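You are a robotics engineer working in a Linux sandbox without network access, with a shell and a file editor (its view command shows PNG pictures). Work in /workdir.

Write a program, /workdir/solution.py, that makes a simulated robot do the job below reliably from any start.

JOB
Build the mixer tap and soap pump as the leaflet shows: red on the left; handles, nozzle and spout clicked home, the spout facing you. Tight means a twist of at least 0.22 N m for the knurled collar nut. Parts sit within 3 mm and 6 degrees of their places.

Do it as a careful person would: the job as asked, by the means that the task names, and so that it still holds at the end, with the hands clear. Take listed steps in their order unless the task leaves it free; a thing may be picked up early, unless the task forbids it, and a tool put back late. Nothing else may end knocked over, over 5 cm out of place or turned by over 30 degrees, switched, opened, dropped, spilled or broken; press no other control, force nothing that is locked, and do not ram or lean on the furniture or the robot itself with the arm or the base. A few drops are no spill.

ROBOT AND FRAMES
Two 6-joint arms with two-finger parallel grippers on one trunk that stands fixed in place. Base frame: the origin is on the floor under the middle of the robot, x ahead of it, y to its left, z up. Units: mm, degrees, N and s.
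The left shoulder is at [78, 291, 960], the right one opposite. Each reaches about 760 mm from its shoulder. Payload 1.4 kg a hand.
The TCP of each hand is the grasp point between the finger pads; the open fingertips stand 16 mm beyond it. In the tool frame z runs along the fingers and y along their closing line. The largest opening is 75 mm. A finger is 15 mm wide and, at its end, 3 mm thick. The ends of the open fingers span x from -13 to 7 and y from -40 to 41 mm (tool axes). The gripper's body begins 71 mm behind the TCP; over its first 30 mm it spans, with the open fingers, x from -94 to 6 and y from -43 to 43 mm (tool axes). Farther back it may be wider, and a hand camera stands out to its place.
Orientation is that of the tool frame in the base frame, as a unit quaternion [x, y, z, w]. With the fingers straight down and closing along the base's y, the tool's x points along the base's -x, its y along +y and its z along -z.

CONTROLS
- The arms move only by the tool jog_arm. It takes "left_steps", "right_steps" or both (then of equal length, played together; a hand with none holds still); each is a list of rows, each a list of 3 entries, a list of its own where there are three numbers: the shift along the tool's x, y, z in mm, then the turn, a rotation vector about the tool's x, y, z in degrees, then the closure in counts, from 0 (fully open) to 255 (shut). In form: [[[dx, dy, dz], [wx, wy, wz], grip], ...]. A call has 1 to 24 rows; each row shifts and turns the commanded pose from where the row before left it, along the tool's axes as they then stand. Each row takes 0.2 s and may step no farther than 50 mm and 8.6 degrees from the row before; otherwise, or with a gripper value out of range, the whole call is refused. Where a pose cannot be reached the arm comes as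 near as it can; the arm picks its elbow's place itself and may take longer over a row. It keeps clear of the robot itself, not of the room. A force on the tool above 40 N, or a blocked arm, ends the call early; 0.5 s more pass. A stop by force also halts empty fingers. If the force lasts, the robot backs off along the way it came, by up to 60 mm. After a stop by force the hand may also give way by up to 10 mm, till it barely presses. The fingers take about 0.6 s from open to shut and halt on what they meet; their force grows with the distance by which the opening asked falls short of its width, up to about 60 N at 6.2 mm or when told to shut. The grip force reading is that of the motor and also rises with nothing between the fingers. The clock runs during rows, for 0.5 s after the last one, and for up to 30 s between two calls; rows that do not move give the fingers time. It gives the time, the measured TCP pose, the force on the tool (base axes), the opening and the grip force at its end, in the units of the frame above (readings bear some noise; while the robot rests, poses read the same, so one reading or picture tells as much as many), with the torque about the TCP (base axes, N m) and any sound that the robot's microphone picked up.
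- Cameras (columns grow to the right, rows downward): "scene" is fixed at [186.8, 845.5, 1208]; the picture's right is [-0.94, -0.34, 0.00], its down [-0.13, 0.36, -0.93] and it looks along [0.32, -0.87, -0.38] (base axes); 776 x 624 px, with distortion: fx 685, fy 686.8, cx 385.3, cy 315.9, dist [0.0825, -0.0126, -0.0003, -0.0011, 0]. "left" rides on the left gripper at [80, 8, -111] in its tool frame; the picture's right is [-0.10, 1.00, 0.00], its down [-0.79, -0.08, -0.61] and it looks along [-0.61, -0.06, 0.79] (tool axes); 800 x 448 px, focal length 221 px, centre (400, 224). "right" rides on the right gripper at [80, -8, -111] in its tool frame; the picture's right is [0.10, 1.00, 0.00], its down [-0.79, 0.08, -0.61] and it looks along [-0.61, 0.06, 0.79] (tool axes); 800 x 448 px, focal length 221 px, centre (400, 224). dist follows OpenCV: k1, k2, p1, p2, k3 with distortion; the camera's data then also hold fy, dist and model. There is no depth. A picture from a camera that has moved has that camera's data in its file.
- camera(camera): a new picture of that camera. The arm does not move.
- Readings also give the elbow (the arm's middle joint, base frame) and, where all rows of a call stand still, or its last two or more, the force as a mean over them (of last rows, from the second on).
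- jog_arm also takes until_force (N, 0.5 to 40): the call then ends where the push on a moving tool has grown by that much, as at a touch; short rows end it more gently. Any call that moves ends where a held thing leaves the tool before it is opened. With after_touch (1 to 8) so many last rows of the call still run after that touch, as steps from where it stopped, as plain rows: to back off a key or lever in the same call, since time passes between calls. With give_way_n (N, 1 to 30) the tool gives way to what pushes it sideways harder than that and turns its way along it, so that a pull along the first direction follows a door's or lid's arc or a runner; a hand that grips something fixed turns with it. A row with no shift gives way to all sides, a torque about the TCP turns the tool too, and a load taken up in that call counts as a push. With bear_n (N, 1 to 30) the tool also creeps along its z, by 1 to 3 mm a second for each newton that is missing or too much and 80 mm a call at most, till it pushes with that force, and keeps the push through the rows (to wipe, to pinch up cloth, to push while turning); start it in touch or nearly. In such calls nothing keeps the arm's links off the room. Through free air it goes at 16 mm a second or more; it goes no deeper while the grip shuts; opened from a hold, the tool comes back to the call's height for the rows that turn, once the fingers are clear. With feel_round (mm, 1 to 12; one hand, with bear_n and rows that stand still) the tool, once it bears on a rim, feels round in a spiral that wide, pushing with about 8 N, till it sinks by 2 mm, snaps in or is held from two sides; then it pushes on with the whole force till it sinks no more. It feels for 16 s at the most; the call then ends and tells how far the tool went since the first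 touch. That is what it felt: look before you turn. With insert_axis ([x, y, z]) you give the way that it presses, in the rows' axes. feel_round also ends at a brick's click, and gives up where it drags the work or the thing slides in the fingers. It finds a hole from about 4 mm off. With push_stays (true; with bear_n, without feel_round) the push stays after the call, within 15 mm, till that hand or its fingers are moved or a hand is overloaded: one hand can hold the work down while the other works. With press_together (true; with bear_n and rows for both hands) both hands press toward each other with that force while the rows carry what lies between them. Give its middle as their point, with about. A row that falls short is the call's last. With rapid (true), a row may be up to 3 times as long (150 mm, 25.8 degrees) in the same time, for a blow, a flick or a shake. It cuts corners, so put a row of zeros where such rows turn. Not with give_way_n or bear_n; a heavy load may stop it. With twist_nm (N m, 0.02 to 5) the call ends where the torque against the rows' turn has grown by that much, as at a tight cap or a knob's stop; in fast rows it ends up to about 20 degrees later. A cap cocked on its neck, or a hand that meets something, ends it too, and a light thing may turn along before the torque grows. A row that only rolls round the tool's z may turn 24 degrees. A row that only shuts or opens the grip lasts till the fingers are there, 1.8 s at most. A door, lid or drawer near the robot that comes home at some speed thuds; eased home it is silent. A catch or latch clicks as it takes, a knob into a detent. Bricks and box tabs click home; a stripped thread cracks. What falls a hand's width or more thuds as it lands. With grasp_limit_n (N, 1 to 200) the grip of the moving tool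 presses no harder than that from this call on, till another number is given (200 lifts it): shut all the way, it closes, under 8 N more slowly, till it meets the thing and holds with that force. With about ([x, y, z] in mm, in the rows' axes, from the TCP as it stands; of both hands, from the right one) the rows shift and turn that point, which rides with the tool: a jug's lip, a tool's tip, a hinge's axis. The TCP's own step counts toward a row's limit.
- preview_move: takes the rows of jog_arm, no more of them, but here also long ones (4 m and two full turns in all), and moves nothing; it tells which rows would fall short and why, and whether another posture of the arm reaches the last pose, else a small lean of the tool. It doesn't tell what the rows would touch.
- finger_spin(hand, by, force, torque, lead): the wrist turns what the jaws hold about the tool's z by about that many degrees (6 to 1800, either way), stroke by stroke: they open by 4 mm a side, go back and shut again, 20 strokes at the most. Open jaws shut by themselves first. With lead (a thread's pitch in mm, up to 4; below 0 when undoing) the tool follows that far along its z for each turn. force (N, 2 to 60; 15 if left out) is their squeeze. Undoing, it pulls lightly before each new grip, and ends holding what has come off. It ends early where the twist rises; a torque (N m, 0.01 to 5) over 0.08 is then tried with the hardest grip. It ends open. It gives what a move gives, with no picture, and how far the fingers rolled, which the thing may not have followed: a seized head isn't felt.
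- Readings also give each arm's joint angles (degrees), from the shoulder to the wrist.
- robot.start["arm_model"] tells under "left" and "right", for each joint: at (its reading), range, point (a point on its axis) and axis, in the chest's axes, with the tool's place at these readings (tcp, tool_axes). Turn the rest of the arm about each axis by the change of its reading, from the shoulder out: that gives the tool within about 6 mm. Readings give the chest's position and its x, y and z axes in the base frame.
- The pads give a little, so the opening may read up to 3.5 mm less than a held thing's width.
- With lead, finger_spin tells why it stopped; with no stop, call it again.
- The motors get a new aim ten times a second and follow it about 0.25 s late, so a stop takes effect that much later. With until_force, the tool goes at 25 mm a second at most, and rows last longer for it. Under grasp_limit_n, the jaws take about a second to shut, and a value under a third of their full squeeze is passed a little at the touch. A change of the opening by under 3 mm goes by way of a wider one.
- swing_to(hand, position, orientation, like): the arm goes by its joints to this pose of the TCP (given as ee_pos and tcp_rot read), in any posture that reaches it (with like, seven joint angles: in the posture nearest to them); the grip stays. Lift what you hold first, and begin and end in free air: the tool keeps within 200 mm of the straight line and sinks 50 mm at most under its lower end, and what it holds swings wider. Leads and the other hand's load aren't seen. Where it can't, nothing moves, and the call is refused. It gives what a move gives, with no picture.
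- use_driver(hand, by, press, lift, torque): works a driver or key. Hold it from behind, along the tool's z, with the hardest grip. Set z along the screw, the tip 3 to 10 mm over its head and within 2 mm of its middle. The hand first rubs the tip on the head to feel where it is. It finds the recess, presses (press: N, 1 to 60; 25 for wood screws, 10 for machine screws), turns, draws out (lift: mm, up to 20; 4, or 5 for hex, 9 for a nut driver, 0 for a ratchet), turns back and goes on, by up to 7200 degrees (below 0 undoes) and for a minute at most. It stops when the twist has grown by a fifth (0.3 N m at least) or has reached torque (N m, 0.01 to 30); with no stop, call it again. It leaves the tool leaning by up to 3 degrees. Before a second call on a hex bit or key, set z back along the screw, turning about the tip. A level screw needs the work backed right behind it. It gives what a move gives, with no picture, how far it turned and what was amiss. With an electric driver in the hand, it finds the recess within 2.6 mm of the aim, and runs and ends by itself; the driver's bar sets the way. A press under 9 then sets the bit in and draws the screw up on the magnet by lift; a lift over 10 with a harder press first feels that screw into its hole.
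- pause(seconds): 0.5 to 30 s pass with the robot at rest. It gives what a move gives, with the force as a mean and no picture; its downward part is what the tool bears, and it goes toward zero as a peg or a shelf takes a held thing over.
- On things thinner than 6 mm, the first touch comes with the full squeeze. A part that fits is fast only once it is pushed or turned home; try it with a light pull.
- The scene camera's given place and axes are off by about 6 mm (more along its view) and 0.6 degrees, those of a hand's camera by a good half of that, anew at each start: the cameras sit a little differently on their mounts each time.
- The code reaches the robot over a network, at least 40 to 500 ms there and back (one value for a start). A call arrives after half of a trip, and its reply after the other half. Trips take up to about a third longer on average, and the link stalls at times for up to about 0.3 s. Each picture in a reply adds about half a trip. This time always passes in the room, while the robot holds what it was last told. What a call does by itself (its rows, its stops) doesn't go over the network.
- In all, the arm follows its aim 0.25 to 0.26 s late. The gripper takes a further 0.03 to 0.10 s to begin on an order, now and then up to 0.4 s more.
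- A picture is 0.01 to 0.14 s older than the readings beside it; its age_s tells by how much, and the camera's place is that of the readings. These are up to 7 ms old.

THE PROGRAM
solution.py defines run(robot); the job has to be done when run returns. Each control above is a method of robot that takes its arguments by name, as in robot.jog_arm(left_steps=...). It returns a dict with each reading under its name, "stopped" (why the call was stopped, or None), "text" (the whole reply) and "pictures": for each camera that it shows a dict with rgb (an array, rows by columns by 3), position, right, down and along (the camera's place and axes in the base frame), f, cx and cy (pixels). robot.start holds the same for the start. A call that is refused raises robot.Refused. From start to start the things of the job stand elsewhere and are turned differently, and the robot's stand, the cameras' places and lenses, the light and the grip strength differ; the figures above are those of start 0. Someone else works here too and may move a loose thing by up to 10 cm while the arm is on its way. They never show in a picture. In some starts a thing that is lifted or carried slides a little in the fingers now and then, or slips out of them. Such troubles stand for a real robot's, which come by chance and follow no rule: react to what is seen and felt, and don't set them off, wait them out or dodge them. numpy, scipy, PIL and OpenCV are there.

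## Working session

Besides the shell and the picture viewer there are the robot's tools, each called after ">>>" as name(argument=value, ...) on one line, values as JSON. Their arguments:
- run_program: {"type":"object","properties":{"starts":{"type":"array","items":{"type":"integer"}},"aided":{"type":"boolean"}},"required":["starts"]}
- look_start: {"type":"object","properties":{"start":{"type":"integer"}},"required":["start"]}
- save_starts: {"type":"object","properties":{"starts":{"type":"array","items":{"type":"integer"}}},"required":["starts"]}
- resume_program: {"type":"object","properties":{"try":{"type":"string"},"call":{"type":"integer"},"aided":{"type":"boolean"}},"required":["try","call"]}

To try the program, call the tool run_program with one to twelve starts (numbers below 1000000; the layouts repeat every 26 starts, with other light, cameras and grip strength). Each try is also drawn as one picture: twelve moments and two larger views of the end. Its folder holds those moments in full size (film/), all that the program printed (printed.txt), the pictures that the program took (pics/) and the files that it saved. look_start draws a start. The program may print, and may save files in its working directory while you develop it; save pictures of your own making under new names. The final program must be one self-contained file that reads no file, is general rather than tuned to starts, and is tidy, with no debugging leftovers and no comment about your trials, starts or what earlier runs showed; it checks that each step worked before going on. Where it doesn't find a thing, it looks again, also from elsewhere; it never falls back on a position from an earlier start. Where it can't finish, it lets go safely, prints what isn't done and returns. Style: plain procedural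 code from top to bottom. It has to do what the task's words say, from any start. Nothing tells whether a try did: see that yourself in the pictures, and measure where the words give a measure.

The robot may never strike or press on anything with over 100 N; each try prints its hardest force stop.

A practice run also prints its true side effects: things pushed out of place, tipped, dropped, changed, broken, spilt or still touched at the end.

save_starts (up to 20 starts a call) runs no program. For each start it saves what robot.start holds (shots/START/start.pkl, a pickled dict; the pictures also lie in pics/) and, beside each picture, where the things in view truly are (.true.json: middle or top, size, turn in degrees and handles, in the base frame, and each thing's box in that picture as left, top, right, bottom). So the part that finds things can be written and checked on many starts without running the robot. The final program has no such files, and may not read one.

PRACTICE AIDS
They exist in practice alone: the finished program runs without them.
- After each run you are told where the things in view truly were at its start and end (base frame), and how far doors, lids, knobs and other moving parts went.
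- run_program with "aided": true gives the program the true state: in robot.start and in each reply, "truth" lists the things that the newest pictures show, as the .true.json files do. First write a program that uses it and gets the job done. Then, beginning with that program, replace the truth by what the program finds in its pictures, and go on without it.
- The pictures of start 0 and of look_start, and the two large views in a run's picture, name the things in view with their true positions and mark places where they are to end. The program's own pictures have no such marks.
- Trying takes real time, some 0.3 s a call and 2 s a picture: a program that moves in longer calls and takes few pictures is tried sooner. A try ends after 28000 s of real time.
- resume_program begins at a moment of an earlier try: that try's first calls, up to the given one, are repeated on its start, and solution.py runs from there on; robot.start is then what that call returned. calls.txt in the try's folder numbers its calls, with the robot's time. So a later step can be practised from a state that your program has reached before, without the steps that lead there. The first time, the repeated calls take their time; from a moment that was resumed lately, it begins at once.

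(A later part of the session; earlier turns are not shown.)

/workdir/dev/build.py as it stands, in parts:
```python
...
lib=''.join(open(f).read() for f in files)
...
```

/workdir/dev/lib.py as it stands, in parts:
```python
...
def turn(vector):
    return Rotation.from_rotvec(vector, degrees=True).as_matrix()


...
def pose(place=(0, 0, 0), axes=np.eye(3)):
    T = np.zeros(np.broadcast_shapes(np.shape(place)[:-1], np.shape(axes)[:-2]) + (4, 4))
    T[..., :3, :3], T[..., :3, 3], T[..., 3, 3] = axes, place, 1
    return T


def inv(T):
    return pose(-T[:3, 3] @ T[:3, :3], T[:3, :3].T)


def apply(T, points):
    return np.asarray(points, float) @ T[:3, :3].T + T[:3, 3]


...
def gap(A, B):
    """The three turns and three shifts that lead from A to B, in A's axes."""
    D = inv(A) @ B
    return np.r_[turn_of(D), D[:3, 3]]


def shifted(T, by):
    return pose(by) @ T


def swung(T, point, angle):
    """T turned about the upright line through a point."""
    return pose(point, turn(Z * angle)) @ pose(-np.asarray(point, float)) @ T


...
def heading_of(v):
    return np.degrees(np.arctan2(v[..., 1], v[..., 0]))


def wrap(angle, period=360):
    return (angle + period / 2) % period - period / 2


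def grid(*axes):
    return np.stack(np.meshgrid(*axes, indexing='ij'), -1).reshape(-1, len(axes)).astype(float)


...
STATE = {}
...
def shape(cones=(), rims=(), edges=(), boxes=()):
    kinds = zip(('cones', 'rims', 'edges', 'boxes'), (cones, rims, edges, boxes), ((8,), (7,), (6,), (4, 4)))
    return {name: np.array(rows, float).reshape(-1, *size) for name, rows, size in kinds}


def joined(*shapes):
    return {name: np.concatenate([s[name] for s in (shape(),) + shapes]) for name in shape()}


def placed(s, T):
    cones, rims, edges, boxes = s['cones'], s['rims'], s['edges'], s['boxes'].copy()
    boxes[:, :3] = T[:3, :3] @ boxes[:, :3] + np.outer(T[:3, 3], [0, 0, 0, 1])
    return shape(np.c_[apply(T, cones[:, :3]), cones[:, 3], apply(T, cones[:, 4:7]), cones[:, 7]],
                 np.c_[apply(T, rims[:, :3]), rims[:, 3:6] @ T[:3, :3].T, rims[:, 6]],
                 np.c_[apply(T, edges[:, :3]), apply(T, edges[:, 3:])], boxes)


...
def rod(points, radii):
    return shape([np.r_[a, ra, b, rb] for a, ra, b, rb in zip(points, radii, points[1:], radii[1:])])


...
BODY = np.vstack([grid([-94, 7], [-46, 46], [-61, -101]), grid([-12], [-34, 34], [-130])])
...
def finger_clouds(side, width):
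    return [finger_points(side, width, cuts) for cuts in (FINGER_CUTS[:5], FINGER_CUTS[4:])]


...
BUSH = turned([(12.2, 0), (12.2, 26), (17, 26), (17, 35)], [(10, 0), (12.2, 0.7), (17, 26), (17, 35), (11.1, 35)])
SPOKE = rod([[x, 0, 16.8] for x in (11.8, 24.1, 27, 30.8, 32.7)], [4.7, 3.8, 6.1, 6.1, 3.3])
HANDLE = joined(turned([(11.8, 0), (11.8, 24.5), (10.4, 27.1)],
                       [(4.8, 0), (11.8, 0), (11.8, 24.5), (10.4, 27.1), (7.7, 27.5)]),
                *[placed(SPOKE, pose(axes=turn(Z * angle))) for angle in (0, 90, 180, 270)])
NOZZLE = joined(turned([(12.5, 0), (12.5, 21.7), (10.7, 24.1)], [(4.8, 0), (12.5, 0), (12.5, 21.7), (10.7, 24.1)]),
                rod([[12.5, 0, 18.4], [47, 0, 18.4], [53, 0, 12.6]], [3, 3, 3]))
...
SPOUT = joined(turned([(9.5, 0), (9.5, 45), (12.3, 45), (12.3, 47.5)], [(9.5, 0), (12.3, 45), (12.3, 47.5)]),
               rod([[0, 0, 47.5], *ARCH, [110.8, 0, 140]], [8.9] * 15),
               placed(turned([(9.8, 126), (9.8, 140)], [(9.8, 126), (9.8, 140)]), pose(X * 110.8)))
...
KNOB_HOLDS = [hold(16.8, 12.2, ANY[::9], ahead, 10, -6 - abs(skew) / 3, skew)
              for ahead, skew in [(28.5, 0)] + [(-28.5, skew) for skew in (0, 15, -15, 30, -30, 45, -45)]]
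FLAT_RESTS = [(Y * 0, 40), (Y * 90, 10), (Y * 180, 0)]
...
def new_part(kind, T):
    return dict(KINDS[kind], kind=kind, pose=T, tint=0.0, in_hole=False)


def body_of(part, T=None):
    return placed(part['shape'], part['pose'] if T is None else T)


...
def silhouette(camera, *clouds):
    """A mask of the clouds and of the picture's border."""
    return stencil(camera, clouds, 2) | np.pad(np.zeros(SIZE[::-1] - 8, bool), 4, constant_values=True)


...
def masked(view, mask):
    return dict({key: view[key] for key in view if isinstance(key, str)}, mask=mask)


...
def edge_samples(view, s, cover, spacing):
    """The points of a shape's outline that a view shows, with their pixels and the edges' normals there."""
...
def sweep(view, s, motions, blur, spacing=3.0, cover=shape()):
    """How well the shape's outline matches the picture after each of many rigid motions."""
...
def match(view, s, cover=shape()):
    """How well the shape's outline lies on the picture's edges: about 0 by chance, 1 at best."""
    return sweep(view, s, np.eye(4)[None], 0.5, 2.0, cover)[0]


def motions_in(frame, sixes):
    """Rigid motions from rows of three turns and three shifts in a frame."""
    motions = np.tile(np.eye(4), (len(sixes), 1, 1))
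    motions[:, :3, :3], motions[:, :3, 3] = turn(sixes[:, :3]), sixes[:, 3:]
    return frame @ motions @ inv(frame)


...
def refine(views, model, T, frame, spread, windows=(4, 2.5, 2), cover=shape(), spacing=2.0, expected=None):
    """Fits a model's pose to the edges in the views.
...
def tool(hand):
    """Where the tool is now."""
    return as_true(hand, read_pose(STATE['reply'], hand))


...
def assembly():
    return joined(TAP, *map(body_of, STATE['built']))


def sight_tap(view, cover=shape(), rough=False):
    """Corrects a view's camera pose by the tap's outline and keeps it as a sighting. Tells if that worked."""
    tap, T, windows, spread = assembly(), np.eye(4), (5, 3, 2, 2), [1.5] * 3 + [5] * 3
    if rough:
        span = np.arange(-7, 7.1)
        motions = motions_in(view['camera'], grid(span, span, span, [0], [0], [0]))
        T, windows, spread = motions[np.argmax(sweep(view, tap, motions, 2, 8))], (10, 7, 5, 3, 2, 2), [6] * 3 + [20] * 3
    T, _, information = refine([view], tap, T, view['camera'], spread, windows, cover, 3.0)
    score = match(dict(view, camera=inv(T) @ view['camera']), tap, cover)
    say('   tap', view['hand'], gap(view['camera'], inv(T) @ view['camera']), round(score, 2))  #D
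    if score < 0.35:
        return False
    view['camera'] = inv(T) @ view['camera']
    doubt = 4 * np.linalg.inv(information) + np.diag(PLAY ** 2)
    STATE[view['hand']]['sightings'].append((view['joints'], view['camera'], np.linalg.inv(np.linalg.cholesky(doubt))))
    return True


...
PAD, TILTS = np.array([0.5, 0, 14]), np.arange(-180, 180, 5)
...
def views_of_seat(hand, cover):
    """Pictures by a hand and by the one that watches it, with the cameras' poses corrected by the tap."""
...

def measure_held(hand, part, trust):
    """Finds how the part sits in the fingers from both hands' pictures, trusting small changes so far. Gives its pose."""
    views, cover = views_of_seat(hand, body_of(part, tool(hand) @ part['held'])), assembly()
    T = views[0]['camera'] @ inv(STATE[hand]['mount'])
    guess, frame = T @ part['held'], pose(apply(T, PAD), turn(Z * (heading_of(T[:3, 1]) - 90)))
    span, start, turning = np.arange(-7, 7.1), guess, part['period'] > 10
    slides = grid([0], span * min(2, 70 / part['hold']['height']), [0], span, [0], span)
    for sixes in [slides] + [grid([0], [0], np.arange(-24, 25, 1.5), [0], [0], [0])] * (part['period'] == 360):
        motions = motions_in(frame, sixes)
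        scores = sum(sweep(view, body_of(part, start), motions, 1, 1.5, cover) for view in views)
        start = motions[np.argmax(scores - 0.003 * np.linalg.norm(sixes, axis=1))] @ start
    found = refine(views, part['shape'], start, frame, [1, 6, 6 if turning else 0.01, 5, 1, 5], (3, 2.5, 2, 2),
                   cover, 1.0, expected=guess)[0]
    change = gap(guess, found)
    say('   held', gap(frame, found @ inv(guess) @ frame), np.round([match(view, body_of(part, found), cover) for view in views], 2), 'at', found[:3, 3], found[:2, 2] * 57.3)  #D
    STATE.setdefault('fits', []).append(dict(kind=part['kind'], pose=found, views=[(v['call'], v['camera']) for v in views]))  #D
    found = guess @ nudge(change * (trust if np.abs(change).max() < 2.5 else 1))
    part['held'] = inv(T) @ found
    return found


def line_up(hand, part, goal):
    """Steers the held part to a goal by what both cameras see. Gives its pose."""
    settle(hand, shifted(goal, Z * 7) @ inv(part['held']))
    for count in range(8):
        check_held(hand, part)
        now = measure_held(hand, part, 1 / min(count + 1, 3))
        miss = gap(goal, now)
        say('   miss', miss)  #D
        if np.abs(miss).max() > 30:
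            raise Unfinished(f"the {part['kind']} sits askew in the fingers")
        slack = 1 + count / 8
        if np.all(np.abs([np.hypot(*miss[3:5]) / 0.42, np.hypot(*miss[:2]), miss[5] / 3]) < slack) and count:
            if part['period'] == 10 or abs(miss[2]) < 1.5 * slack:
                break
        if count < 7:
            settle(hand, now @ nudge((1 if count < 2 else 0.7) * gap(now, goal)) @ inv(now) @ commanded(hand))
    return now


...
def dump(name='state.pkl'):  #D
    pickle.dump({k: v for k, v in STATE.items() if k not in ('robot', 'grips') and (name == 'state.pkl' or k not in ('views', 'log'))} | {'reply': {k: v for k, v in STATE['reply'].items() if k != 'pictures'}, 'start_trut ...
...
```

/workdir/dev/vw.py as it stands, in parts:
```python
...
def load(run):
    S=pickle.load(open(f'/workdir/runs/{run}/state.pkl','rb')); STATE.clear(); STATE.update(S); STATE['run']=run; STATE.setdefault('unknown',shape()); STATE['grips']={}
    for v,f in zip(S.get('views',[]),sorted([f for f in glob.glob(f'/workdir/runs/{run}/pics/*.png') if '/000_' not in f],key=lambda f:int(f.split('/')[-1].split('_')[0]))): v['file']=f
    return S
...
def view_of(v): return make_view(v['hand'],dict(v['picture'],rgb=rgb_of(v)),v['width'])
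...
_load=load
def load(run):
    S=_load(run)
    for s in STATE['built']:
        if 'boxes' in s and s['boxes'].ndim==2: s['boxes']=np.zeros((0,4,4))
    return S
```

View /workdir/pics/a.png

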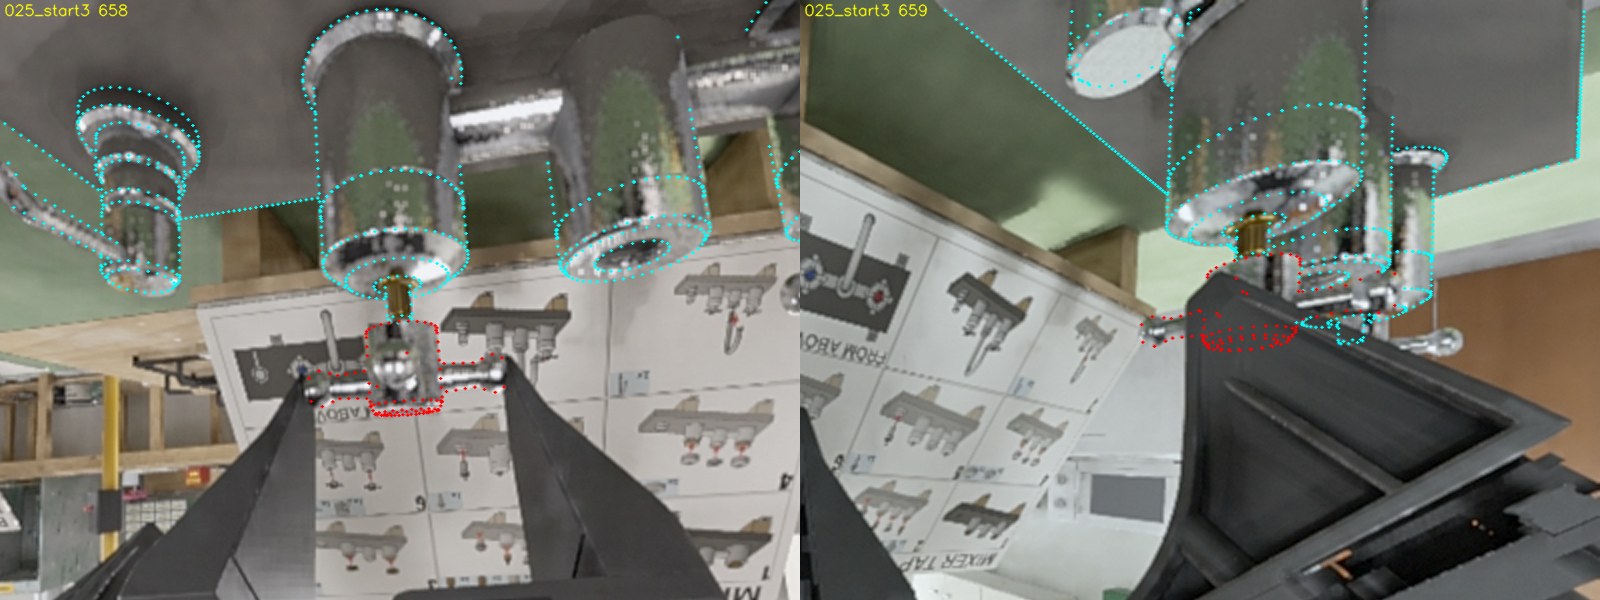

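```bash
cd /workdir/dev; cat w2.py; echo ------; cat w5.py; echo -----; cat w3.py; echo ----; cat vw.py; echo; cat sp.sh
```

```text
from vw import *
from vw import _load
import sys
np.set_printoptions(linewidth=200,precision=1,suppress=True)
ims=[]
for spec in sys.argv[1:]:
    run,call=spec.split(':'); call=int(call); S=_load(run)
    f=min(S['fits'],key=lambda f:abs(f['views'][0][0]-call)); part=new_part(f['kind'],f['pose'])
    n=[s['kind'] for s in S['built']].index(f['kind']) if f['kind'] in [s['kind'] for s in S['built']] else 99
    STATE['built']=S['built'][:n]
    for c,cam in f['views']:
        v=[v for v in S['views'] if v['call']==c][0]; rgb=rgb_of(v)
        im=cv2.resize((255*(rgb/255.)**.7).astype(np.uint8)[...,::-1],None,fx=2,fy=2,interpolation=cv2.INTER_CUBIC)
        view=view_of(v); view['camera']=cam; view['mask']=silhouette(STATE[v['hand']]['mount'],BODY)
        for s,cov,col in ((assembly(),body_of(part),(255,255,0)),(body_of(part),assembly(),(0,0,255))):
            dots(im,edge_samples(view,s,cov,3.)[1]*2+.5,col)
        u=np.clip(project(cam,f['pose'][:3,3])*2-[400,330],0,[800,296]).astype(int)
        ims.append(label(im[u[1]:u[1]+600,u[0]:u[0]+800].copy(),f'{run} {c}'))
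sheet(ims,2)
------
from vw import *
from vw import _load
import lib
np.set_printoptions(linewidth=200,precision=1,suppress=True)
NAME={'red handle':'red cross','blue handle':'blue cross','soap nozzle':'nozzle','spout':'swivel'}
for s in (0,1,2,3,7,8,11,14):
    S=_load(f'025_start{s}'); V={v['call']:v for v in S['views']}; L={l['call']:l for l in S['log']}; out={}
    for f in S['fits']:
        c=f['views'][0][0]; tag=V[c]['tag']
        if tag in NAME:
            ts=[t for k in (c-1,c+2) if k in L for t in L[k].get('truth',[]) if NAME[tag] in t['name'] and 'centre' in t]
            if ts: out.setdefault(tag,[]).append(((heading_of(f['pose'][:3,0])+90-ts[0]['yaw'])+45)%90-45)
    print(s,{k:np.array(v[:8]).round(1).tolist() for k,v in out.items()})
-----
from vw import *
from vw import _load
import sys,lib,time
np.set_printoptions(linewidth=200,precision=2,suppress=True)
lib.say=lambda *a,**k:None
def old(view,cover):
    tap=assembly(); T=refine([view],tap,np.eye(4),view['camera'],[1.5]*3+[5]*3,(5,3,2,2),cover,3.)[0]
    return T,match(dict(view,camera=inv(T)@view['camera']),tap,cover)
def new(view,cover):
    tap=assembly(); span=np.arange(-9,9.1,1.5); sixes=grid([0],[0],[0],span,span,span)
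    motions=motions_in(view['camera'],sixes)
    T=motions[np.argmax(sweep(view,tap,motions,1.5,4.,cover))]
    T=refine([view],tap,T,view['camera'],[1.5]*3+[6]*3,(5,3,2,2),cover,3.,expected=np.eye(4))[0]
    return T,match(dict(view,camera=inv(T)@view['camera']),tap,cover)
out=[]
for s in (0,1,2,3,7,8,11,14):
    S=_load(f'025_start{s}'); built=S['built']; V={v['call']:v for v in S['views']}; names=[st for st in ['soap pump flange','spout bush','red cartridge','blue cartridge','left collar nut','right collar nut','trim ring','left shroud','right shroud','soap pump','soap nozzle','red handle','blue handle','spout']]
    cnt={}
    for f in S['fits']:
        c=f['views'][0][0]; v=V[c]; cnt[v['tag']]=cnt.get(v['tag'],0)+1
        if cnt[v['tag']]>4: continue
        STATE['built']=built[:names.index(v['tag'])]; part=new_part(f['kind'],f['pose'])
        view=view_of(v); view['mask']=view['mask']; t0=time.time()
        a,sa=old(view,body_of(part)); b,sb=new(view,body_of(part)); P=f['pose'][:3,3]
        out.append((s,c,sa,sb,np.linalg.norm(apply(inv(a),P)-P),np.linalg.norm(apply(inv(b),P)-P),np.linalg.norm(apply(inv(b),P)-apply(inv(a),P))))
        if min(sa,sb)<.36 or out[-1][-1]>.8: print(s,c,v['tag'],np.array(out[-1][2:]))
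out=np.array(out); print(len(out),np.percentile(out[:,2:],[1,5,50,95,99],axis=0),time.time()-t0)
----
from lib import *
import glob
def load(run):
    S=pickle.load(open(f'/workdir/runs/{run}/state.pkl','rb')); STATE.clear(); STATE.update(S); STATE['run']=run; STATE.setdefault('unknown',shape()); STATE['grips']={}
    for v,f in zip(S.get('views',[]),sorted([f for f in glob.glob(f'/workdir/runs/{run}/pics/*.png') if '/000_' not in f],key=lambda f:int(f.split('/')[-1].split('_')[0]))): v['file']=f
    return S
def rgb_of(v): return cv2.imdecode(v['png'],1) if 'png' in v else cv2.imread(v['file'])[...,::-1].copy()
def view_of(v): return make_view(v['hand'],dict(v['picture'],rgb=rgb_of(v)),v['width'])
def virtual(rgb,cam,P,half,px=500,gam=.7):
    """upright virtual camera looking at P; half = half field in mm. returns image and projector"""
    e=cam[:3,3]; z=unit(P-e); x=unit(np.cross(z,Z)); y=np.cross(z,x); f=px/2/half*np.linalg.norm(P-e)
    g=(grid(np.arange(px),np.arange(px))-(px-1)/2)/f
    uv=project(cam,e+100*(z+g[:,1:]*x+g[:,:1]*y)).reshape(px,px,2).astype(np.float32)
    im=cv2.remap((255*(rgb/255.)**gam).astype(np.uint8),uv[...,0],uv[...,1],cv2.INTER_CUBIC)[...,::-1].copy()
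    def pr(Q):
        q=(np.asarray(Q,float)-e)@np.c_[x,y,z]; return q[...,:2]/q[...,2:]*f+(px-1)/2
    return im,pr
def dots(im,uv,c=(255,255,0),r=1):
    for u in uv: cv2.circle(im,tuple(np.round(u*16).astype(int)),int(16*r),c,-1,cv2.LINE_AA,4)
def sheet(ims,cols,out='/workdir/pics/a.png'):
    ims=list(ims)
    while len(ims)%cols: ims.append(np.zeros_like(ims[0]))
    cv2.imwrite(out,np.vstack([np.hstack(ims[i:i+cols]) for i in range(0,len(ims),cols)]))
def label(im,s,y=15): cv2.putText(im,str(s),(4,y),0,.5,(0,255,255),1,cv2.LINE_AA); return im
O=np.array([540,15,796.])
_load=load
def load(run):
    S=_load(run)
    for s in STATE['built']:
        if 'boxes' in s and s['boxes'].ndim==2: s['boxes']=np.zeros((0,4,4))
    return S

#!/bin/bash
# sp.sh run step [width] : compact log of a step
d=/workdir/runs/$1; awk -v s="STEP $2" '/^STEP/{on=($0==s)} on' $d/log.txt | sed -e 's/ lag \[[^]]*\]//; s/ M \[[^]]*\]//; s/  */ /g; s/\[ /[/g; s/ \]/]/g; s/grasp_limit_n//' | cut -c1-${3:-170}
```

```bash
cd /workdir/dev; export OMP_NUM_THREADS=1
python3 - <<'E'
import re
def sub(f,a,b,n=1):
    s=open(f).read(); assert s.count(a)>=1,(f,a); open(f,'w').write(s.replace(a,b,n))
sub('src/e_calibrate.py','''    tap, T, windows, spread = assembly(), np.eye(4), (5, 3, 2, 2), [1.5] * 3 + [5] * 3
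    if rough:
        span = np.arange(-7, 7.1)
        motions = motions_in(view['camera'], grid(span, span, span, [0], [0], [0]))
        T, windows, spread = motions[np.argmax(sweep(view, tap, motions, 2, 8))], (10, 7, 5, 3, 2, 2), [6] * 3 + [20] * 3
    T, _, information = refine([view], tap, T, view['camera'], spread, windows, cover, 3.0)
''','''    tap, span = assembly(), np.arange(-6, 6.1)
    if rough:
        motions = motions_in(view['camera'], grid(*[1.15 * span] * 3, [0], [0], [0]))
        T = motions[np.argmax(sweep(view, tap, motions, 2, 8))]
        T, _, information = refine([view], tap, T, view['camera'], [6] * 3 + [20] * 3, (10, 7, 5, 3, 2, 2), cover, 3.0)
    else:
        motions = motions_in(view['camera'], grid([0], [0], [0], *[1.5 * span] * 3))
        T = motions[np.argmax(sweep(view, tap, motions, 1.5, 4, cover))]
        T, _, information = refine([view], tap, T, view['camera'], [1.5] * 3 + [6] * 3, (5, 3, 2, 2), cover, 3.0, np.eye(4))
''')
sub('src/b_tparts.py','(0, 15, -15, 30, -30, 45, -45)','(0, 15, -15, 30, -30)')
E
sh mk.sh
cat > w6.py <<'E'
from vw import *
from vw import _load
import lib,sys
np.set_printoptions(linewidth=220,precision=1,suppress=True)
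lib.say=lambda *a,**k:None
NAME={'red handle':'red cross','blue handle':'blue cross','soap nozzle':'nozzle','spout':'swivel'}
names=['soap pump flange','spout bush','red cartridge','blue cartridge','left collar nut','right collar nut','trim ring','left shroud','right shroud','soap pump','soap nozzle','red handle','blue handle','spout']
cases=[]
for run in [f'025_start{s}' for s in (0,1,2,3,7,8,11,14)]:
    S=_load(run); V={v['call']:v for v in S['views']}; L={l['call']:l for l in S['log']}; cnt={}; built=S['built']
    for f in S['fits']:
        c=f['views'][0][0]; tag=V[c]['tag']
        if tag not in NAME: continue
        ts=[t for k in (c-1,c+2) if k in L for t in L[k].get('truth',[]) if NAME[tag] in t['name'] and 'centre' in t]
        cnt[tag]=cnt.get(tag,0)+1
        if not ts or cnt[tag]>3: continue
        STATE['built']=built[:names.index(tag)]; part=new_part(f['kind'],f['pose'])
        own,side=[view_of(V[k]) for k,_ in f['views']]; hand=own['hand']; T=own['camera']@inv(STATE[hand]['mount']); w=V[c]['width']
        near=np.sign(apply(inv(T),side['camera'][:3,3])[1])
        side=masked(side,side['mask']|silhouette(side['camera'],*[apply(T,cl) for cl in [BODY]+finger_clouds(near,w)]))
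        for v in (own,side): sight_tap(v,body_of(part))
        own=masked(own,silhouette(STATE[hand]['mount'],BODY))
        err=((heading_of(f['pose'][:3,0])+90-ts[0]['yaw'])+45)%90-45
        cases.append(dict(run=run,call=c,tag=tag,kind=f['kind'],views=[own,side],T=own['camera']@inv(STATE[hand]['mount']),pose=f['pose'],err=err,cover=assembly(),truth=ts[0]))
pickle.dump(cases,open('held_cases.pkl','wb')); print(len(cases))
E
time python3 w6.py
```

```text
84
real	0m41.008s
user	0m38.930s
sys	0m1.636s
```

```bash
cd /workdir/dev; export OMP_NUM_THREADS=1
cat > w7.py <<'E'
from vw import *
import lib,sys
np.set_printoptions(linewidth=220,precision=1,suppress=True)
cases=pickle.load(open('held_cases.pkl','rb'))
def fit(views,part,guess,T,cover,mode):
    frame=pose(apply(T,PAD),turn(Z*(heading_of(T[:3,1])-90)))
    span,start,turning=np.arange(-7,7.1),guess,part['period']>10
    slides=grid([0],span*min(2,70/part['holds'][0]['height']),[0],span,[0],span)
    yaws=grid([0],[0],np.arange(-24,25,1.5),[0],[0],[0])
    seq={'old':[slides]+[yaws]*(part['period']==360),'yaw':[slides]+[yaws]*turning,'yaw first':[yaws]*turning+[slides]+[yaws]*turning}[mode]
    for sixes in seq:
        motions=motions_in(frame,sixes)
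        scores=sum(sweep(view,body_of(part,start),motions,1,1.5,cover) for view in views)
        start=motions[np.argmax(scores-0.003*np.linalg.norm(sixes,axis=1))]@start
    return refine(views,part['shape'],start,frame,[1,6,6 if turning else .01,5,1,5],(3,2.5,2,2),cover,1.,expected=guess)[0]
if __name__=='__main__':
  rng=np.random.default_rng(0)
  def rimmed(rs): return joined(HANDLE,*[placed(shape(rims=[[x,0,16.8,1,0,0,r] for x,r in rs]),pose(axes=turn(Z*a))) for a in (0,90,180,270)])
  for kind,variants in (('handle',[('old',HANDLE),('yaw',HANDLE),('yaw',rimmed([(28.9,6.1)])),('yaw',rimmed([(27,6.1),(30.8,6.1)]))]),('nozzle',[('old',NOZZLE)]),('spout',[('old',SPOUT),('yaw first',SPOUT)])):
    for mode,s in variants:
        out=[]
        for c in cases:
            if c['kind']!=kind: continue
            part=dict(new_part(kind,None),shape=s); true=swung(c['pose'],c['pose'][:3,3],-c['err']); row=[]
            for d in (-8,0,8):
                g=swung(true,true[:3,3],d)
                F=fit(c['views'],part,g,c['T'],c['cover'],mode); row.append(wrap(heading_of(F[:3,0])-heading_of(true[:3,0])))
            out.append(row)
            if len(sys.argv)>1 and np.abs(row).max()>2.5: print('   ',c['run'],c['call'],c['tag'],np.array(row))
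        out=np.abs(out); print(kind,mode,len(s['rims']),len(out),np.percentile(out,[50,90,100],axis=0).T.tolist().__repr__()[:0],np.percentile(out,[50,90,100],axis=0).T.ravel())
E
time python3 w7.py v
```

```text
    025_start0 712 red handle [-3.1 -0.7  1.3]
    025_start0 715 red handle [-3.3 -1.1  1.3]
    025_start0 838 blue handle [-6.4 -0.2  8.3]
    025_start0 841 blue handle [0.1 0.4 9.6]
    025_start0 844 blue handle [-0.4 -0.3  9.2]
    025_start1 626 red handle [0.4 0.4 3.2]
    025_start1 629 red handle [-2.5 -0.5  2.8]
    025_start1 679 blue handle [-3.7 -0.1  1.3]
    025_start1 682 blue handle [-6.9  0.   0. ]
    025_start1 685 blue handle [-6.5 -0.1  8.9]
    025_start2 637 red handle [-7.2 -0.5  0.9]
    025_start2 640 red handle [-3.7  0.2  5. ]
    025_start2 643 red handle [-2.4 -0.2  4. ]
    025_start2 803 blue handle [-0.1  0.   6.4]
    025_start2 806 blue handle [-5.4 -0.4  9.4]
    025_start2 809 blue handle [-5.3 -0.2 12.3]
    025_start3 628 red handle [-1.9 -0.5  7.1]
    025_start3 652 blue handle [-5.6  2.3  9.7]
    025_start3 655 blue handle [-1.   0.8  4.2]
    025_start3 658 blue handle [-3.4 -0.2  4.7]
    025_start7 591 red handle [-7.5 -0.9  8.9]
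    025_start7 594 red handle [-6.  -0.4  6.1]
    025_start7 597 red handle [-3.9 -0.5  2. ]
    025_start7 629 blue handle [-0.1 -0.1  8.1]
    025_start7 632 blue handle [-2.7 -0.1  2.1]
    025_start8 732 red handle [-6.   0.3  7.2]
    025_start11 632 red handle [-0.9 -0.7  4.1]
    025_start11 635 red handle [-1.1 -1.   4.2]
    025_start11 638 red handle [-1.  -1.   2.9]
    025_start11 688 blue handle [-4.8 -1.   3.2]
    025_start11 691 blue handle [-4.4 -0.3  0.3]
    025_start14 1420 red handle [-7.1 -0.8 -0.6]
    025_start14 1423 red handle [-2.6 -0.3  6.6]
    025_start14 1426 red handle [-6.2 -1.1  4.5]
    025_start14 1453 blue handle [-1.5  2.7  8.9]
    025_start14 1456 blue handle [-7.3 -1.   3.5]
    025_start14 1459 blue handle [-3.  -0.1  8.5]
handle old 5 44  [ 2.9  6.8  7.5  0.4  1.   2.7  4.   9.1 12.3]
    025_start0 712 red handle [-3.1 -0.7  1.6]
    025_start0 715 red handle [-3.3 -1.1  1.2]
    025_start0 838 blue handle [-6.4  0.1  2.2]
    025_start1 626 red handle [-1.7  0.4  3.2]
    025_start1 629 red handle [-2.5 -0.5  2.8]
    025_start1 679 blue handle [-4.4 -0.1  1.3]
    025_start1 682 blue handle [-6.8  0.  -0.1]
    025_start1 685 blue handle [-6.6 -0.1 -0.1]
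    025_start2 637 red handle [-7.2 -0.5 -0.4]
    025_start2 640 red handle [-3.7  0.2  0.2]
    025_start2 803 blue handle [-0.1 -0.1  6.4]
    025_start2 809 blue handle [-0.1 -0.1 12.3]
    025_start3 628 red handle [-9.5  1.1  1.7]
    025_start3 652 blue handle [-5.6  2.3 10.1]
    025_start3 655 blue handle [-0.9  1.2  4.2]
    025_start3 658 blue handle [-3.4 -0.3  4.7]
    025_start7 591 red handle [-7.6  2.2  3.7]
    025_start7 594 red handle [-9.7 -0.4  6.1]
    025_start7 597 red handle [-3.9 -0.6  2. ]
    025_start7 629 blue handle [-0.1 -0.1  2.8]
    025_start7 632 blue handle [-2.7 -0.1  2.1]
    025_start8 732 red handle [-4.4  0.3  0.4]
    025_start11 632 red handle [-0.9 -0.7  4. ]
    025_start11 638 red handle [-1.  -1.   2.9]
    025_start14 1423 red handle [-2.6 -0.3  4.1]
    025_start14 1453 blue handle [-1.5  2.7  2.8]
    025_start14 1456 blue handle [-0.7 -1.   3.1]
    025_start14 1459 blue handle [-2.8 -0.1  9.5]
handle yaw 5 44  [ 2.4  6.8  9.7  0.4  1.1  2.7  1.7  5.7 12.3]
    025_start0 709 red handle [-2.4 -0.7  5.5]
    025_start0 712 red handle [-3.4 -0.6  6. ]
    025_start0 715 red handle [-9.7 -1.2  2. ]
    025_start1 626 red handle [-4.8  0.2  3. ]
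    025_start1 629 red handle [-5.3 -0.7  2.9]
    025_start1 632 red handle [-0.9 -1.   3.8]
    025_start1 679 blue handle [-0.3 -0.2  6.7]
    025_start1 682 blue handle [-7.3 -0.6 -0.5]
    025_start1 685 blue handle [-7.3 -0.4 -0.5]
    025_start2 637 red handle [-3.6 -0.6  0.7]
    025_start2 640 red handle [-7.8  0.  -0. ]
    025_start2 643 red handle [-9.7 -0.3  4. ]
    025_start2 803 blue handle [-0.3 -0.4  7.4]
    025_start2 806 blue handle [-1.8 -1.3  2.6]
    025_start3 625 red handle [-0.7 -0.7  7.4]
    025_start3 628 red handle [-9.   3.   3.4]
    025_start3 652 blue handle [-1.3  6.4  9.2]
    025_start3 655 blue handle [-3.7  0.5  8.6]
    025_start3 658 blue handle [-5.5  0.6  5.3]
    025_start7 591 red handle [-6.2 -1.1  8.4]
    025_start7 594 red handle [-9.9 -0.6  2.6]
    025_start7 597 red handle [-6.   2.9  3.2]
    025_start7 629 blue handle [-4. -0. -0.]
    025_start7 632 blue handle [-3.  -0.2  8. ]
    025_start7 635 blue handle [-4.7  3.   3. ]
    025_start8 726 red handle [-2.7  0.1  0.1]
    025_start8 729 red handle [-5.3  0.  -0.1]
    025_start8 732 red handle [-7.7 -0.3 -0.1]
    025_start11 632 red handle [-6.3 -0.3  4.5]
    025_start11 685 blue handle [-0.1 -0.1  5.6]
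    025_start11 691 blue handle [-0.6 -0.6  7.7]
    025_start14 1420 red handle [-7.4 -0.8  3. ]
    025_start14 1423 red handle [-6.5 -0.3  6.3]
    025_start14 1453 blue handle [-7.7  4.2  4.2]
    025_start14 1456 blue handle [-6.7 -1.1  8.7]
    025_start14 1459 blue handle [-11.9  -0.3   5. ]
handle yaw 9 44  [ 3.8  8.6 11.9  0.6  2.5  6.4  3.   7.9  9.2]
    025_start0 709 red handle [-2.6 -0.3  9.5]
    025_start0 712 red handle [-3.5 -0.8  5.7]
    025_start0 715 red handle [-11.   -0.9   4.9]
    025_start0 838 blue handle [-0.9 -0.9  3.2]
    025_start1 626 red handle [-5.2  0.3  0.2]
    025_start1 629 red handle [-4.9 -0.4  2.6]
    025_start1 632 red handle [-5.8 -0.7  1.2]
    025_start1 679 blue handle [-3.7 -0.6 -0.5]
    025_start1 685 blue handle [-3.7 -0.2 -0.2]
    025_start2 640 red handle [-5.4  0.1  0.2]
    025_start2 643 red handle [-3.4 -0.1 -0.1]
    025_start2 803 blue handle [-2.7 -0.1  8.9]
    025_start2 809 blue handle [-4.7 -0.3 -0.3]
    025_start3 625 red handle [-11.7  -0.6  -0.6]
    025_start3 628 red handle [-2.7 -0.1  3.9]
    025_start3 652 blue handle [-7.7  2.7  5.6]
    025_start3 655 blue handle [-8.2  0.6  0.6]
    025_start3 658 blue handle [-0.4 -0.5  6.8]
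    025_start7 591 red handle [-0.8  1.4  3.6]
    025_start7 594 red handle [-6.7 -0.3  2.7]
    025_start7 597 red handle [-6.  -0.4  2.1]
    025_start7 629 blue handle [-5.  -0.2  2.7]
    025_start7 632 blue handle [-5.3 -0.3  2.1]
    025_start7 635 blue handle [-4.9  2.5  2.4]
    025_start8 726 red handle [-3.8 -0.  -0. ]
    025_start8 732 red handle [-7.4  0.2  0.3]
    025_start11 632 red handle [-8.1 -0.7 -0.7]
    025_start11 635 red handle [-5.3 -1.1  3.8]
    025_start11 685 blue handle [-0.4 -0.4  2.7]
    025_start11 688 blue handle [-1.2 -1.3  4.5]
    025_start11 691 blue handle [-2.8 -0.5  7.3]
    025_start14 1420 red handle [-2.  -0.9  5.2]
    025_start14 1423 red handle [-5.9 -0.   3.9]
    025_start14 1426 red handle [-0.8 -0.8  8.1]
    025_start14 1453 blue handle [-6.9 -0.5  9.8]
    025_start14 1456 blue handle [-7.4 -1.1  5.3]
    025_start14 1459 blue handle [-7.5 -0.6  7.7]
handle yaw 13 44  [ 3.7  7.6 11.7  0.6  1.1  2.7  2.5  7.6  9.8]
    025_start0 654 soap nozzle [-0.7  1.2  5.2]
    025_start0 657 soap nozzle [-7.   1.   6.6]
    025_start0 660 soap nozzle [-7.4  0.6  5.9]
    025_start1 590 soap nozzle [-5.5 -0.3  2.2]
    025_start1 596 soap nozzle [-5.5 -0.8  1.7]
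    025_start2 604 soap nozzle [-0.1 -0.   6.8]
    025_start2 607 soap nozzle [-0.5 -0.4  8.6]
    025_start2 610 soap nozzle [-1.  -1.   5.4]
    025_start3 593 soap nozzle [-1.6 -0.1  6.3]
    025_start3 596 soap nozzle [-1.2  0.5  8.6]
    025_start3 599 soap nozzle [-1.   0.8  3.9]
    025_start7 542 soap nozzle [-2.9 -0.3 -0.2]
    025_start7 545 soap nozzle [-2.2 -0.2  9.6]
    025_start7 548 soap nozzle [-3.1  0.3  0.2]
    025_start8 679 soap nozzle [-0.4  1.1  3.9]
    025_start8 682 soap nozzle [0.8 0.9 3.5]
    025_start11 597 soap nozzle [-6.   1.1  6.3]
    025_start11 600 soap nozzle [-0.  -0.1  7. ]
    025_start11 603 soap nozzle [-7.1  1.3  4.3]
    025_start14 540 soap nozzle [-4.7 -4.7  5.8]
    025_start14 543 soap nozzle [-4.7 -6.2  5.2]
    025_start14 546 soap nozzle [-5.1 -3.4  5.3]
nozzle old 4 23  [2.2 6.8 7.4 0.8 3.  6.2 5.3 8.3 9.6]
    025_start0 881 spout [-8.7 -0.1 -1. ]
    025_start0 884 spout [-9.   0.5  0.3]
    025_start0 887 spout [-8.2  0.5  1.9]
    025_start2 850 spout [-7.5  0.6  8.5]
    025_start2 853 spout [-5.1  0.4  8.2]
    025_start2 856 spout [-7.2  0.   7.4]
    025_start3 696 spout [-14.   -1.6   0.9]
    025_start3 699 spout [-2.8  0.3  0.2]
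    025_start3 702 spout [-8.  -0.4  8.2]
    025_start7 855 spout [-2.9  0.1  0.3]
    025_start11 733 spout [-8.7 -0.4  0.8]
    025_start11 736 spout [-8.4 -0.1  8.2]
    025_start14 1512 spout [-5.6  0.1 -0.7]
    025_start14 1515 spout [2.1 1.2 8.1]
    025_start14 1518 spout [-7.7  0.3  8.4]
spout old 5 17  [ 7.5  8.8 14.   0.3  0.8  1.6  1.   8.3  8.5]
    025_start0 881 spout [-12.1   0.5   0.8]
    025_start2 850 spout [ 9.8 13.3 11. ]
    025_start2 853 spout [-1.1  1.3  5.4]
    025_start2 856 spout [1.2 4.5 5.7]
    025_start3 696 spout [-14.4  -1.6   1.5]
    025_start11 733 spout [-8.7 -0.4  0.6]
    025_start11 736 spout [-8.4 -0.1  8.1]
    025_start14 1512 spout [-14.9  -0.7  -0.1]
    025_start14 1515 spout [-0.2  1.2 12.4]
    025_start14 1518 spout [3.3 0.3 8.4]
spout yaw first 5 17  [ 1.1 13.  14.9  0.5  2.7 13.3  0.8  9.4 12.4]
real	1m40.356s
user	1m39.526s
sys	0m0.559s
```

```bash
cd /workdir/dev; export OMP_NUM_THREADS=1
cat > w8.py <<'E'
from vw import *
import lib,sys
np.set_printoptions(linewidth=250,precision=2,suppress=True)
cases=pickle.load(open('held_cases.pkl','rb'))
def profile(c,part,ds):
    views,cover,T=c['views'],c['cover'],c['T']; true=swung(c['pose'],c['pose'][:3,3],-c['err'])
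    frame=pose(apply(T,PAD),turn(Z*(heading_of(T[:3,1])-90))); out=[]
    for d in ds:
        g=swung(true,true[:3,3],d)
        F=refine(views,part['shape'],g,frame,[1,6,.01,5,1,5],(3,2.5,2,2),cover,1.)[0]
        out.append([match(v,body_of(part,F),cover) for v in views]+[len(edge_samples(v,body_of(part,F),cover,2.)[0]) for v in views])
    return np.array(out)
def rimmed(rs): return joined(HANDLE,*[placed(shape(rims=[[x,0,16.8,1,0,0,r] for x,r in rs]),pose(axes=turn(Z*a))) for a in (0,90,180,270)])
ds=np.arange(-15,15.1,1.5)
for kind,s in (('handle',HANDLE),('handle',rimmed([(28.9,6.1)])),('handle',rimmed([(27,6.1),(30.8,6.1)])),('nozzle',NOZZLE),('spout',SPOUT)):
    P=np.array([profile(c,dict(new_part(kind,None),shape=s),ds) for c in cases if c['kind']==kind])
    print(kind,len(s['rims']),'n',P[...,2:].mean((0,1)))
    print('  own ',P[...,0].mean(0)); print('  side',P[...,1].mean(0))
    for nm,sc in (('own',P[...,0]),('side',P[...,1]),('sum',P[...,0]+P[...,1]),('wsum',P[...,0]*P[...,2]+P[...,1]*P[...,3])): print('  ',nm,ds[sc.argmax(1)].round().astype(int))
E
time python3 w8.py
```

```text
handle 5 n [175.4   67.85]
  own  [0.36 0.37 0.37 0.38 0.38 0.39 0.4  0.41 0.42 0.43 0.44 0.42 0.41 0.41 0.41 0.4  0.4  0.38 0.37 0.37 0.37]
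  side [0.36 0.37 0.37 0.38 0.39 0.41 0.43 0.45 0.46 0.47 0.48 0.47 0.47 0.47 0.45 0.43 0.41 0.4  0.38 0.37 0.35]
   own [  0  -3   0  -2  -3  -2   2   0  -2  -2   0  -2 -14   0   0   2  -2   2   0   0   8  15  12   0   2   2  -2   9   8   8  -3  -3   0  -2  -2   4   0   0   0   2   0   8   0   0]
   side [  0   2  -2  -2   2   0   0  -4  -2   0  -4   3   4   6   3   6   4   4   6   4   6  10   6   2   4   3   0  -3  -3  -2   0   3   2  14   0   0   4   3  -4 -10  -4  -3  -4  14]
   sum [ 0  2  0 -2  0  0  0  0 -2  0  0  3  4  6  0  0  2  0  2  4  9  9  6 -2  2  2 -2  0  0 -2 -3  3  0 12  0  0  0  0 -3 -3 -3  9 -4 14]
   wsum [  0  -3   0  -2   0   0   2   0  -2   0   0   2 -14   0   0   0  -2   0  -2  -3   8   0  -3  -2   2   2  -2   3   0  -3  -3  -3   0  -2  -2   0   0   0  -8   2   0   6  -4   0]
handle 9 n [215.51  89.19]
  own  [0.25 0.26 0.27 0.27 0.28 0.29 0.31 0.32 0.33 0.35 0.35 0.34 0.32 0.31 0.3  0.29 0.29 0.28 0.27 0.26 0.26]
  side [0.27 0.29 0.3  0.31 0.32 0.34 0.35 0.37 0.38 0.37 0.37 0.37 0.38 0.37 0.36 0.35 0.34 0.33 0.31 0.28 0.26]
   own [-2 -3 -3 -2  0  0  2  0 -2 -2  0  0 -2  2  0  2  0  0  0  0 -4 15 15 -2  2  0 -2  2 10  0  2 -2  0  0 -2  0  0  3 -8  0  0  2  0  0]
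   side [-2  2  0 -3 -3 -3  8  4 -4  0 -6  0 10  6  3 -4  4 -3  0 12  0  6  8  2  4  4 -9 -4 -8  8  0  3 14  3 -8  0 -3 -3  3 -3 -4  9 -4 14]
   sum [-2  0  0 -2 -3 -3  2  0 -2 -2  0  0 -2  6  3 -3  0 -2  0 10  0  8  8  2  3  4 -6  8 -8 -3  0  0 -8  3 -6  0  0 -2  3 -3 -2  9  0  9]
   wsum [-2 -3 -2 -2 -3  0  2  0 -2 -2  0  0 -2  0  0  0  0 -2  0  0 -4  2  3 -2  0 -2  2  3  8 -3  2  0  0  0 -6  0  0  3 -8  0 -2  2  0  0]
handle 13 n [267.91 115.94]
  own  [0.19 0.21 0.22 0.23 0.23 0.25 0.27 0.29 0.31 0.33 0.34 0.32 0.3  0.28 0.25 0.23 0.21 0.2  0.18 0.17 0.18]
  side [0.19 0.2  0.21 0.21 0.22 0.23 0.26 0.3  0.33 0.35 0.36 0.36 0.35 0.34 0.32 0.29 0.27 0.25 0.24 0.22 0.21]
   own [-2  0  0 -2 -2 -2  2  0  0 -2 -2 -2  0  0  0  0 -2 -2  0  0 -4  0  0  2 -2  0  0  0  0  0  0  0  0 -2 -2  0 -2  0 -3  0  0  0 -2  0]
   side [ 0  0  0 -2  0  0  3  3  2  2  0  2  0 -2  2  0  0  4  0 -2 -2  4  3  2  6  6 -3 -6 -8 -2  3  3  2 12  6  0  2 -2  2  2  8  3  2 15]
   sum [-2  0  0 -2  0 -2  3  3  0  0  0  0  0  0  2  0  0 -2  0  0 -2  4  3  2  2  2 -3 -6 -8  0  2  0  0 -3 -2  0 -2 -2  0  0 -2  0  0 -2]
   wsum [-2  0  0 -2  0 -2  2  0  0  0  0  0  0  0  0  0  0 -2  0  0 -2  0  0  2  2  2  2  3 -4  0  2  0  0 -2 -2  0 -2  0  0  0  0  0  0 -2]
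nozzle 4 n [143.96  78.06]
  own  [0.27 0.28 0.29 0.29 0.3  0.31 0.3  0.32 0.35 0.39 0.38 0.38 0.34 0.33 0.31 0.29 0.29 0.29 0.28 0.26 0.25]
  side [0.47 0.52 0.53 0.55 0.56 0.59 0.6  0.62 0.61 0.63 0.64 0.64 0.64 0.62 0.61 0.57 0.54 0.5  0.48 0.46 0.43]
   own [-2 -2 -2 -2  0  0 -2  0 -2 -2 -2  2 -2  0  0 -2  2  2  0  2 -3 -3 -4]
   side [-3  3  3 -4 -2 -2 -3  0  2  0  0  3  0  2 -6 -2  4  2  2 -4 10 10  2]
   sum [-2  2  0 -2  0 -2  0  0 -2 -2 -2  2 -2  0 -2 -2 -2  2  2  2 -3 -3 -4]
   wsum [-2  2 -2 -2  0  0  0  0 -2 -2 -2  2  0  0 -2 -2 -2  2  2  2 -3 -3 -4]
spout 5 n [330.04 326.31]
  own  [0.32 0.34 0.35 0.34 0.35 0.34 0.35 0.37 0.37 0.38 0.41 0.41 0.38 0.36 0.36 0.34 0.33 0.33 0.33 0.34 0.33]
  side [0.23 0.23 0.23 0.25 0.25 0.25 0.29 0.31 0.32 0.36 0.4  0.37 0.35 0.34 0.32 0.32 0.34 0.32 0.31 0.3  0.3 ]
   own [  2   0   0  -2   2   4 -14   0   0   0   2   2   0   4 -14   2   4]
   side [-3  0  0 -2  4  4  0  0  0  0  3  0  0  0 -8  0  9]
   sum [ 2  0  0 -2  2  4  0  0  0  0  2  2  0  0 -4  0  3]
   wsum [ 2  0  0  2  2  4  0  0  0  0  2  2  0 -6  2  0 -8]
real	7m13.921s
user	7m11.711s
sys	0m0.531s
```

```bash
cd /workdir/dev; export OMP_NUM_THREADS=1
python3 - <<'E'
def sub(f,a,b,n=1):
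    s=open(f).read(); assert s.count(a)>=1,(f,a); open(f,'w').write(s.replace(a,b,n))
sub('src/b_tparts.py','''SPOKE = rod([[x, 0, 16.8] for x in (11.8, 24.1, 27, 30.8, 32.7)], [4.7, 3.8, 6.1, 6.1, 3.3])
''','''SPOKE = joined(rod([[x, 0, 16.8] for x in (11.8, 24.1, 27, 30.8, 32.7)], [4.7, 3.8, 6.1, 6.1, 3.3]),
               shape(rims=[[x, 0, 16.8, 1, 0, 0, 6.1] for x in (27, 30.8)]))
''')
sub('src/i_handle.py','''def measure_held(hand, part, trust):
    """Finds how the part sits in the fingers from both hands' pictures, trusting small changes so far. Gives its pose."""
    views, cover = views_of_seat(hand, body_of(part, tool(hand) @ part['held'])), assembly()
    T = views[0]['camera'] @ inv(STATE[hand]['mount'])
    guess, frame = T @ part['held'], pose(apply(T, PAD), turn(Z * (heading_of(T[:3, 1]) - 90)))
    span, start, turning = np.arange(-7, 7.1), guess, part['period'] > 10
    slides = grid([0], span * min(2, 70 / part['hold']['height']), [0], span, [0], span)
    for sixes in [slides] + [grid([0], [0], np.arange(-24, 25, 1.5), [0], [0], [0])] * (part['period'] == 360):
        motions = motions_in(frame, sixes)
        scores = sum(sweep(view, body_of(part, start), motions, 1, 1.5, cover) for view in views)
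        start = motions[np.argmax(scores - 0.003 * np.linalg.norm(sixes, axis=1))] @ start
    found = refine(views, part['shape'], start, frame, [1, 6, 6 if turning else 0.01, 5, 1, 5], (3, 2.5, 2, 2),
                   cover, 1.0, expected=guess)[0]
    change = gap(guess, found)
''','''def fit_held(views, part, T, reach):
    """The pose that best fits the views for a part in the fingers of a tool at T, turned by up to reach."""
    frame, cover = pose(apply(T, PAD), turn(Z * (heading_of(T[:3, 1]) - 90))), assembly()
    span, options = np.arange(-7, 7.1), []
    sixes = grid([0], span * min(2, 70 / part['hold']['height']), [0], span, [0], span)
    slides = motions_in(frame, sixes)
    for yaw in np.arange(-reach, reach + 1, 3):
        guess = T @ part['held'] @ pose(axes=turn(Z * yaw))
        scores = sum(sweep(view, body_of(part, guess), slides, 1, 1.5, cover) for view in views)
        start = slides[np.argmax(scores - 0.003 * np.linalg.norm(sixes, axis=1))] @ guess
        found = refine(views, part['shape'], start, frame, [1, 6, 0.01, 5, 1, 5], (3, 2.5, 2, 2), cover, 1.0, guess)[0]
        options.append((np.dot([1, 0.6], [match(view, body_of(part, found), cover) for view in views]) - 0.002 * abs(yaw), found))
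    found = max(options, key=lambda option: option[0])[1]
    return refine(views, part['shape'], found, frame, [1, 2, 1.5, 2, 1, 2], (2, 2), cover, 1.0)[0] if reach else found


def measure_held(hand, part, count):
    """Finds how the part sits in the fingers, with less trust in small changes the more pictures came before."""
    views = views_of_seat(hand, body_of(part, tool(hand) @ part['held']))
    T = views[0]['camera'] @ inv(STATE[hand]['mount'])
    guess, reach = T @ part['held'], {10: 0, 90: 12, 360: 21}[part['period']]
    found = fit_held(views, part, T, min(reach, 9) if count > 1 else reach)
    change, trust = gap(guess, found), 1 / min(count + 1, 3)
    cover, frame = assembly(), pose(apply(T, PAD), turn(Z * (heading_of(T[:3, 1]) - 90)))  #D
''')
sub('src/i_handle.py','measure_held(hand, part, 1 / min(count + 1, 3))','measure_held(hand, part, count)')
E
sh mk.sh
cat > w7.py <<'E'
from vw import *
import lib,sys
np.set_printoptions(linewidth=220,precision=1,suppress=True)
cases=pickle.load(open('held_cases.pkl','rb')); rng=np.random.default_rng(0)
for kind in sys.argv[1:]:
    out=[]; t0=time.time()
    for c in cases:
        if c['kind']!=kind: continue
        lib.assembly=lambda: c['cover']
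        part=new_part(kind,None); part['hold']=part['holds'][0]; true=swung(c['pose'],c['pose'][:3,3],-c['err']); row=[]
        for d in (-7,7):
            g=shifted(swung(true,true[:3,3],d+rng.uniform(-1,1)),rng.normal(0,1,3)); part['held']=inv(c['T'])@g
            F=fit_held(c['views'],part,c['T'],{'handle':12}.get(kind,21)); row+=[wrap(heading_of(F[:3,0])-heading_of(true[:3,0])),np.linalg.norm((F-true)[:2,3])]
        out.append(row)
        if np.abs(row[::2]).max()>2.5 or max(row[1::2])>1: print('   ',c['run'],c['call'],c['tag'],np.array(row))
    out=np.abs(out); print(kind,len(out),np.percentile(out,[50,90,100],axis=0).T.ravel(),(time.time()-t0)/len(out)/2)
E
(python3 w7.py handle > w7a.txt &  python3 w7.py nozzle spout > w7b.txt; wait); cat w7a.txt w7b.txt
```

```text
    025_start1 626 red handle [0.3 0.  2.8 0.3]
    025_start1 629 red handle [2.5 1.1 2.7 1.1]
    025_start2 809 blue handle [ 0.9  4.1 -0.3  0.1]
    025_start3 655 blue handle [0.5 0.2 3.9 0.2]
    025_start3 658 blue handle [ 2.8  0.7 -0.3  0.5]
    025_start7 594 red handle [2.5 1.2 2.1 1.4]
    025_start7 629 blue handle [-0.2  0.   2.8  0.3]
    025_start7 632 blue handle [-5.3  0.8 -2.9  0.3]
    025_start7 635 blue handle [-5.   0.7 -4.7  0.5]
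    025_start8 726 red handle [0.  0.  1.7 3.1]
    025_start11 635 red handle [-0.5  3.3  4.6  3.7]
    025_start14 1453 blue handle [-0.3  2.5 -0.3  2.5]
    025_start14 1459 blue handle [-8.   1.4 -1.   3.4]
handle 44 [0.6 2.5 8.  0.2 1.1 4.1 0.7 2.8 4.7 0.1 1.3 3.7] 1.4516611749475652
    025_start0 660 soap nozzle [-4.4  0.7  0.6  0.1]
    025_start7 545 soap nozzle [-13.    2.1  -0.2   3.5]
    025_start7 548 soap nozzle [-2.8  0.2  0.1  0.3]
    025_start14 540 soap nozzle [-6.4  3.9 -4.6  3.7]
    025_start14 543 soap nozzle [-2.3  7.1 -0.5  5.4]
    025_start14 546 soap nozzle [-9.   3.3 -4.6  3.5]
nozzle 23 [ 1.1  6.  13.   0.1  3.1  7.1  0.6  1.7  4.6  0.2  3.5  5.4] 1.272949472717617
    025_start0 887 spout [-1.3  1.5  0.5  0.3]
    025_start2 850 spout [-6.8  2.1  0.7  1.6]
    025_start2 853 spout [-1.3  2.7  1.4  2.1]
    025_start2 856 spout [8.2 6.2 7.4 6.6]
    025_start3 696 spout [ 2.5  0.5 -0.8  1.1]
    025_start3 702 spout [-0.4  0.5  2.8  8.2]
    025_start7 858 spout [0.8 1.1 0.9 1.1]
    025_start11 733 spout [-1.2  2.2 -0.3  0.7]
    025_start11 736 spout [-7.3  1.  -0.6  0.2]
    025_start14 1512 spout [-0.7  1.8 -0.8  1.9]
    025_start14 1515 spout [ 1.2  0.6 15.3  1.3]
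    025_start14 1518 spout [9.  8.1 9.4 8.1]
spout 17 [ 1.2  7.7  9.   1.   4.1  8.1  0.9  8.2 15.3  1.1  7.2  8.2] 3.4494714316199806
```

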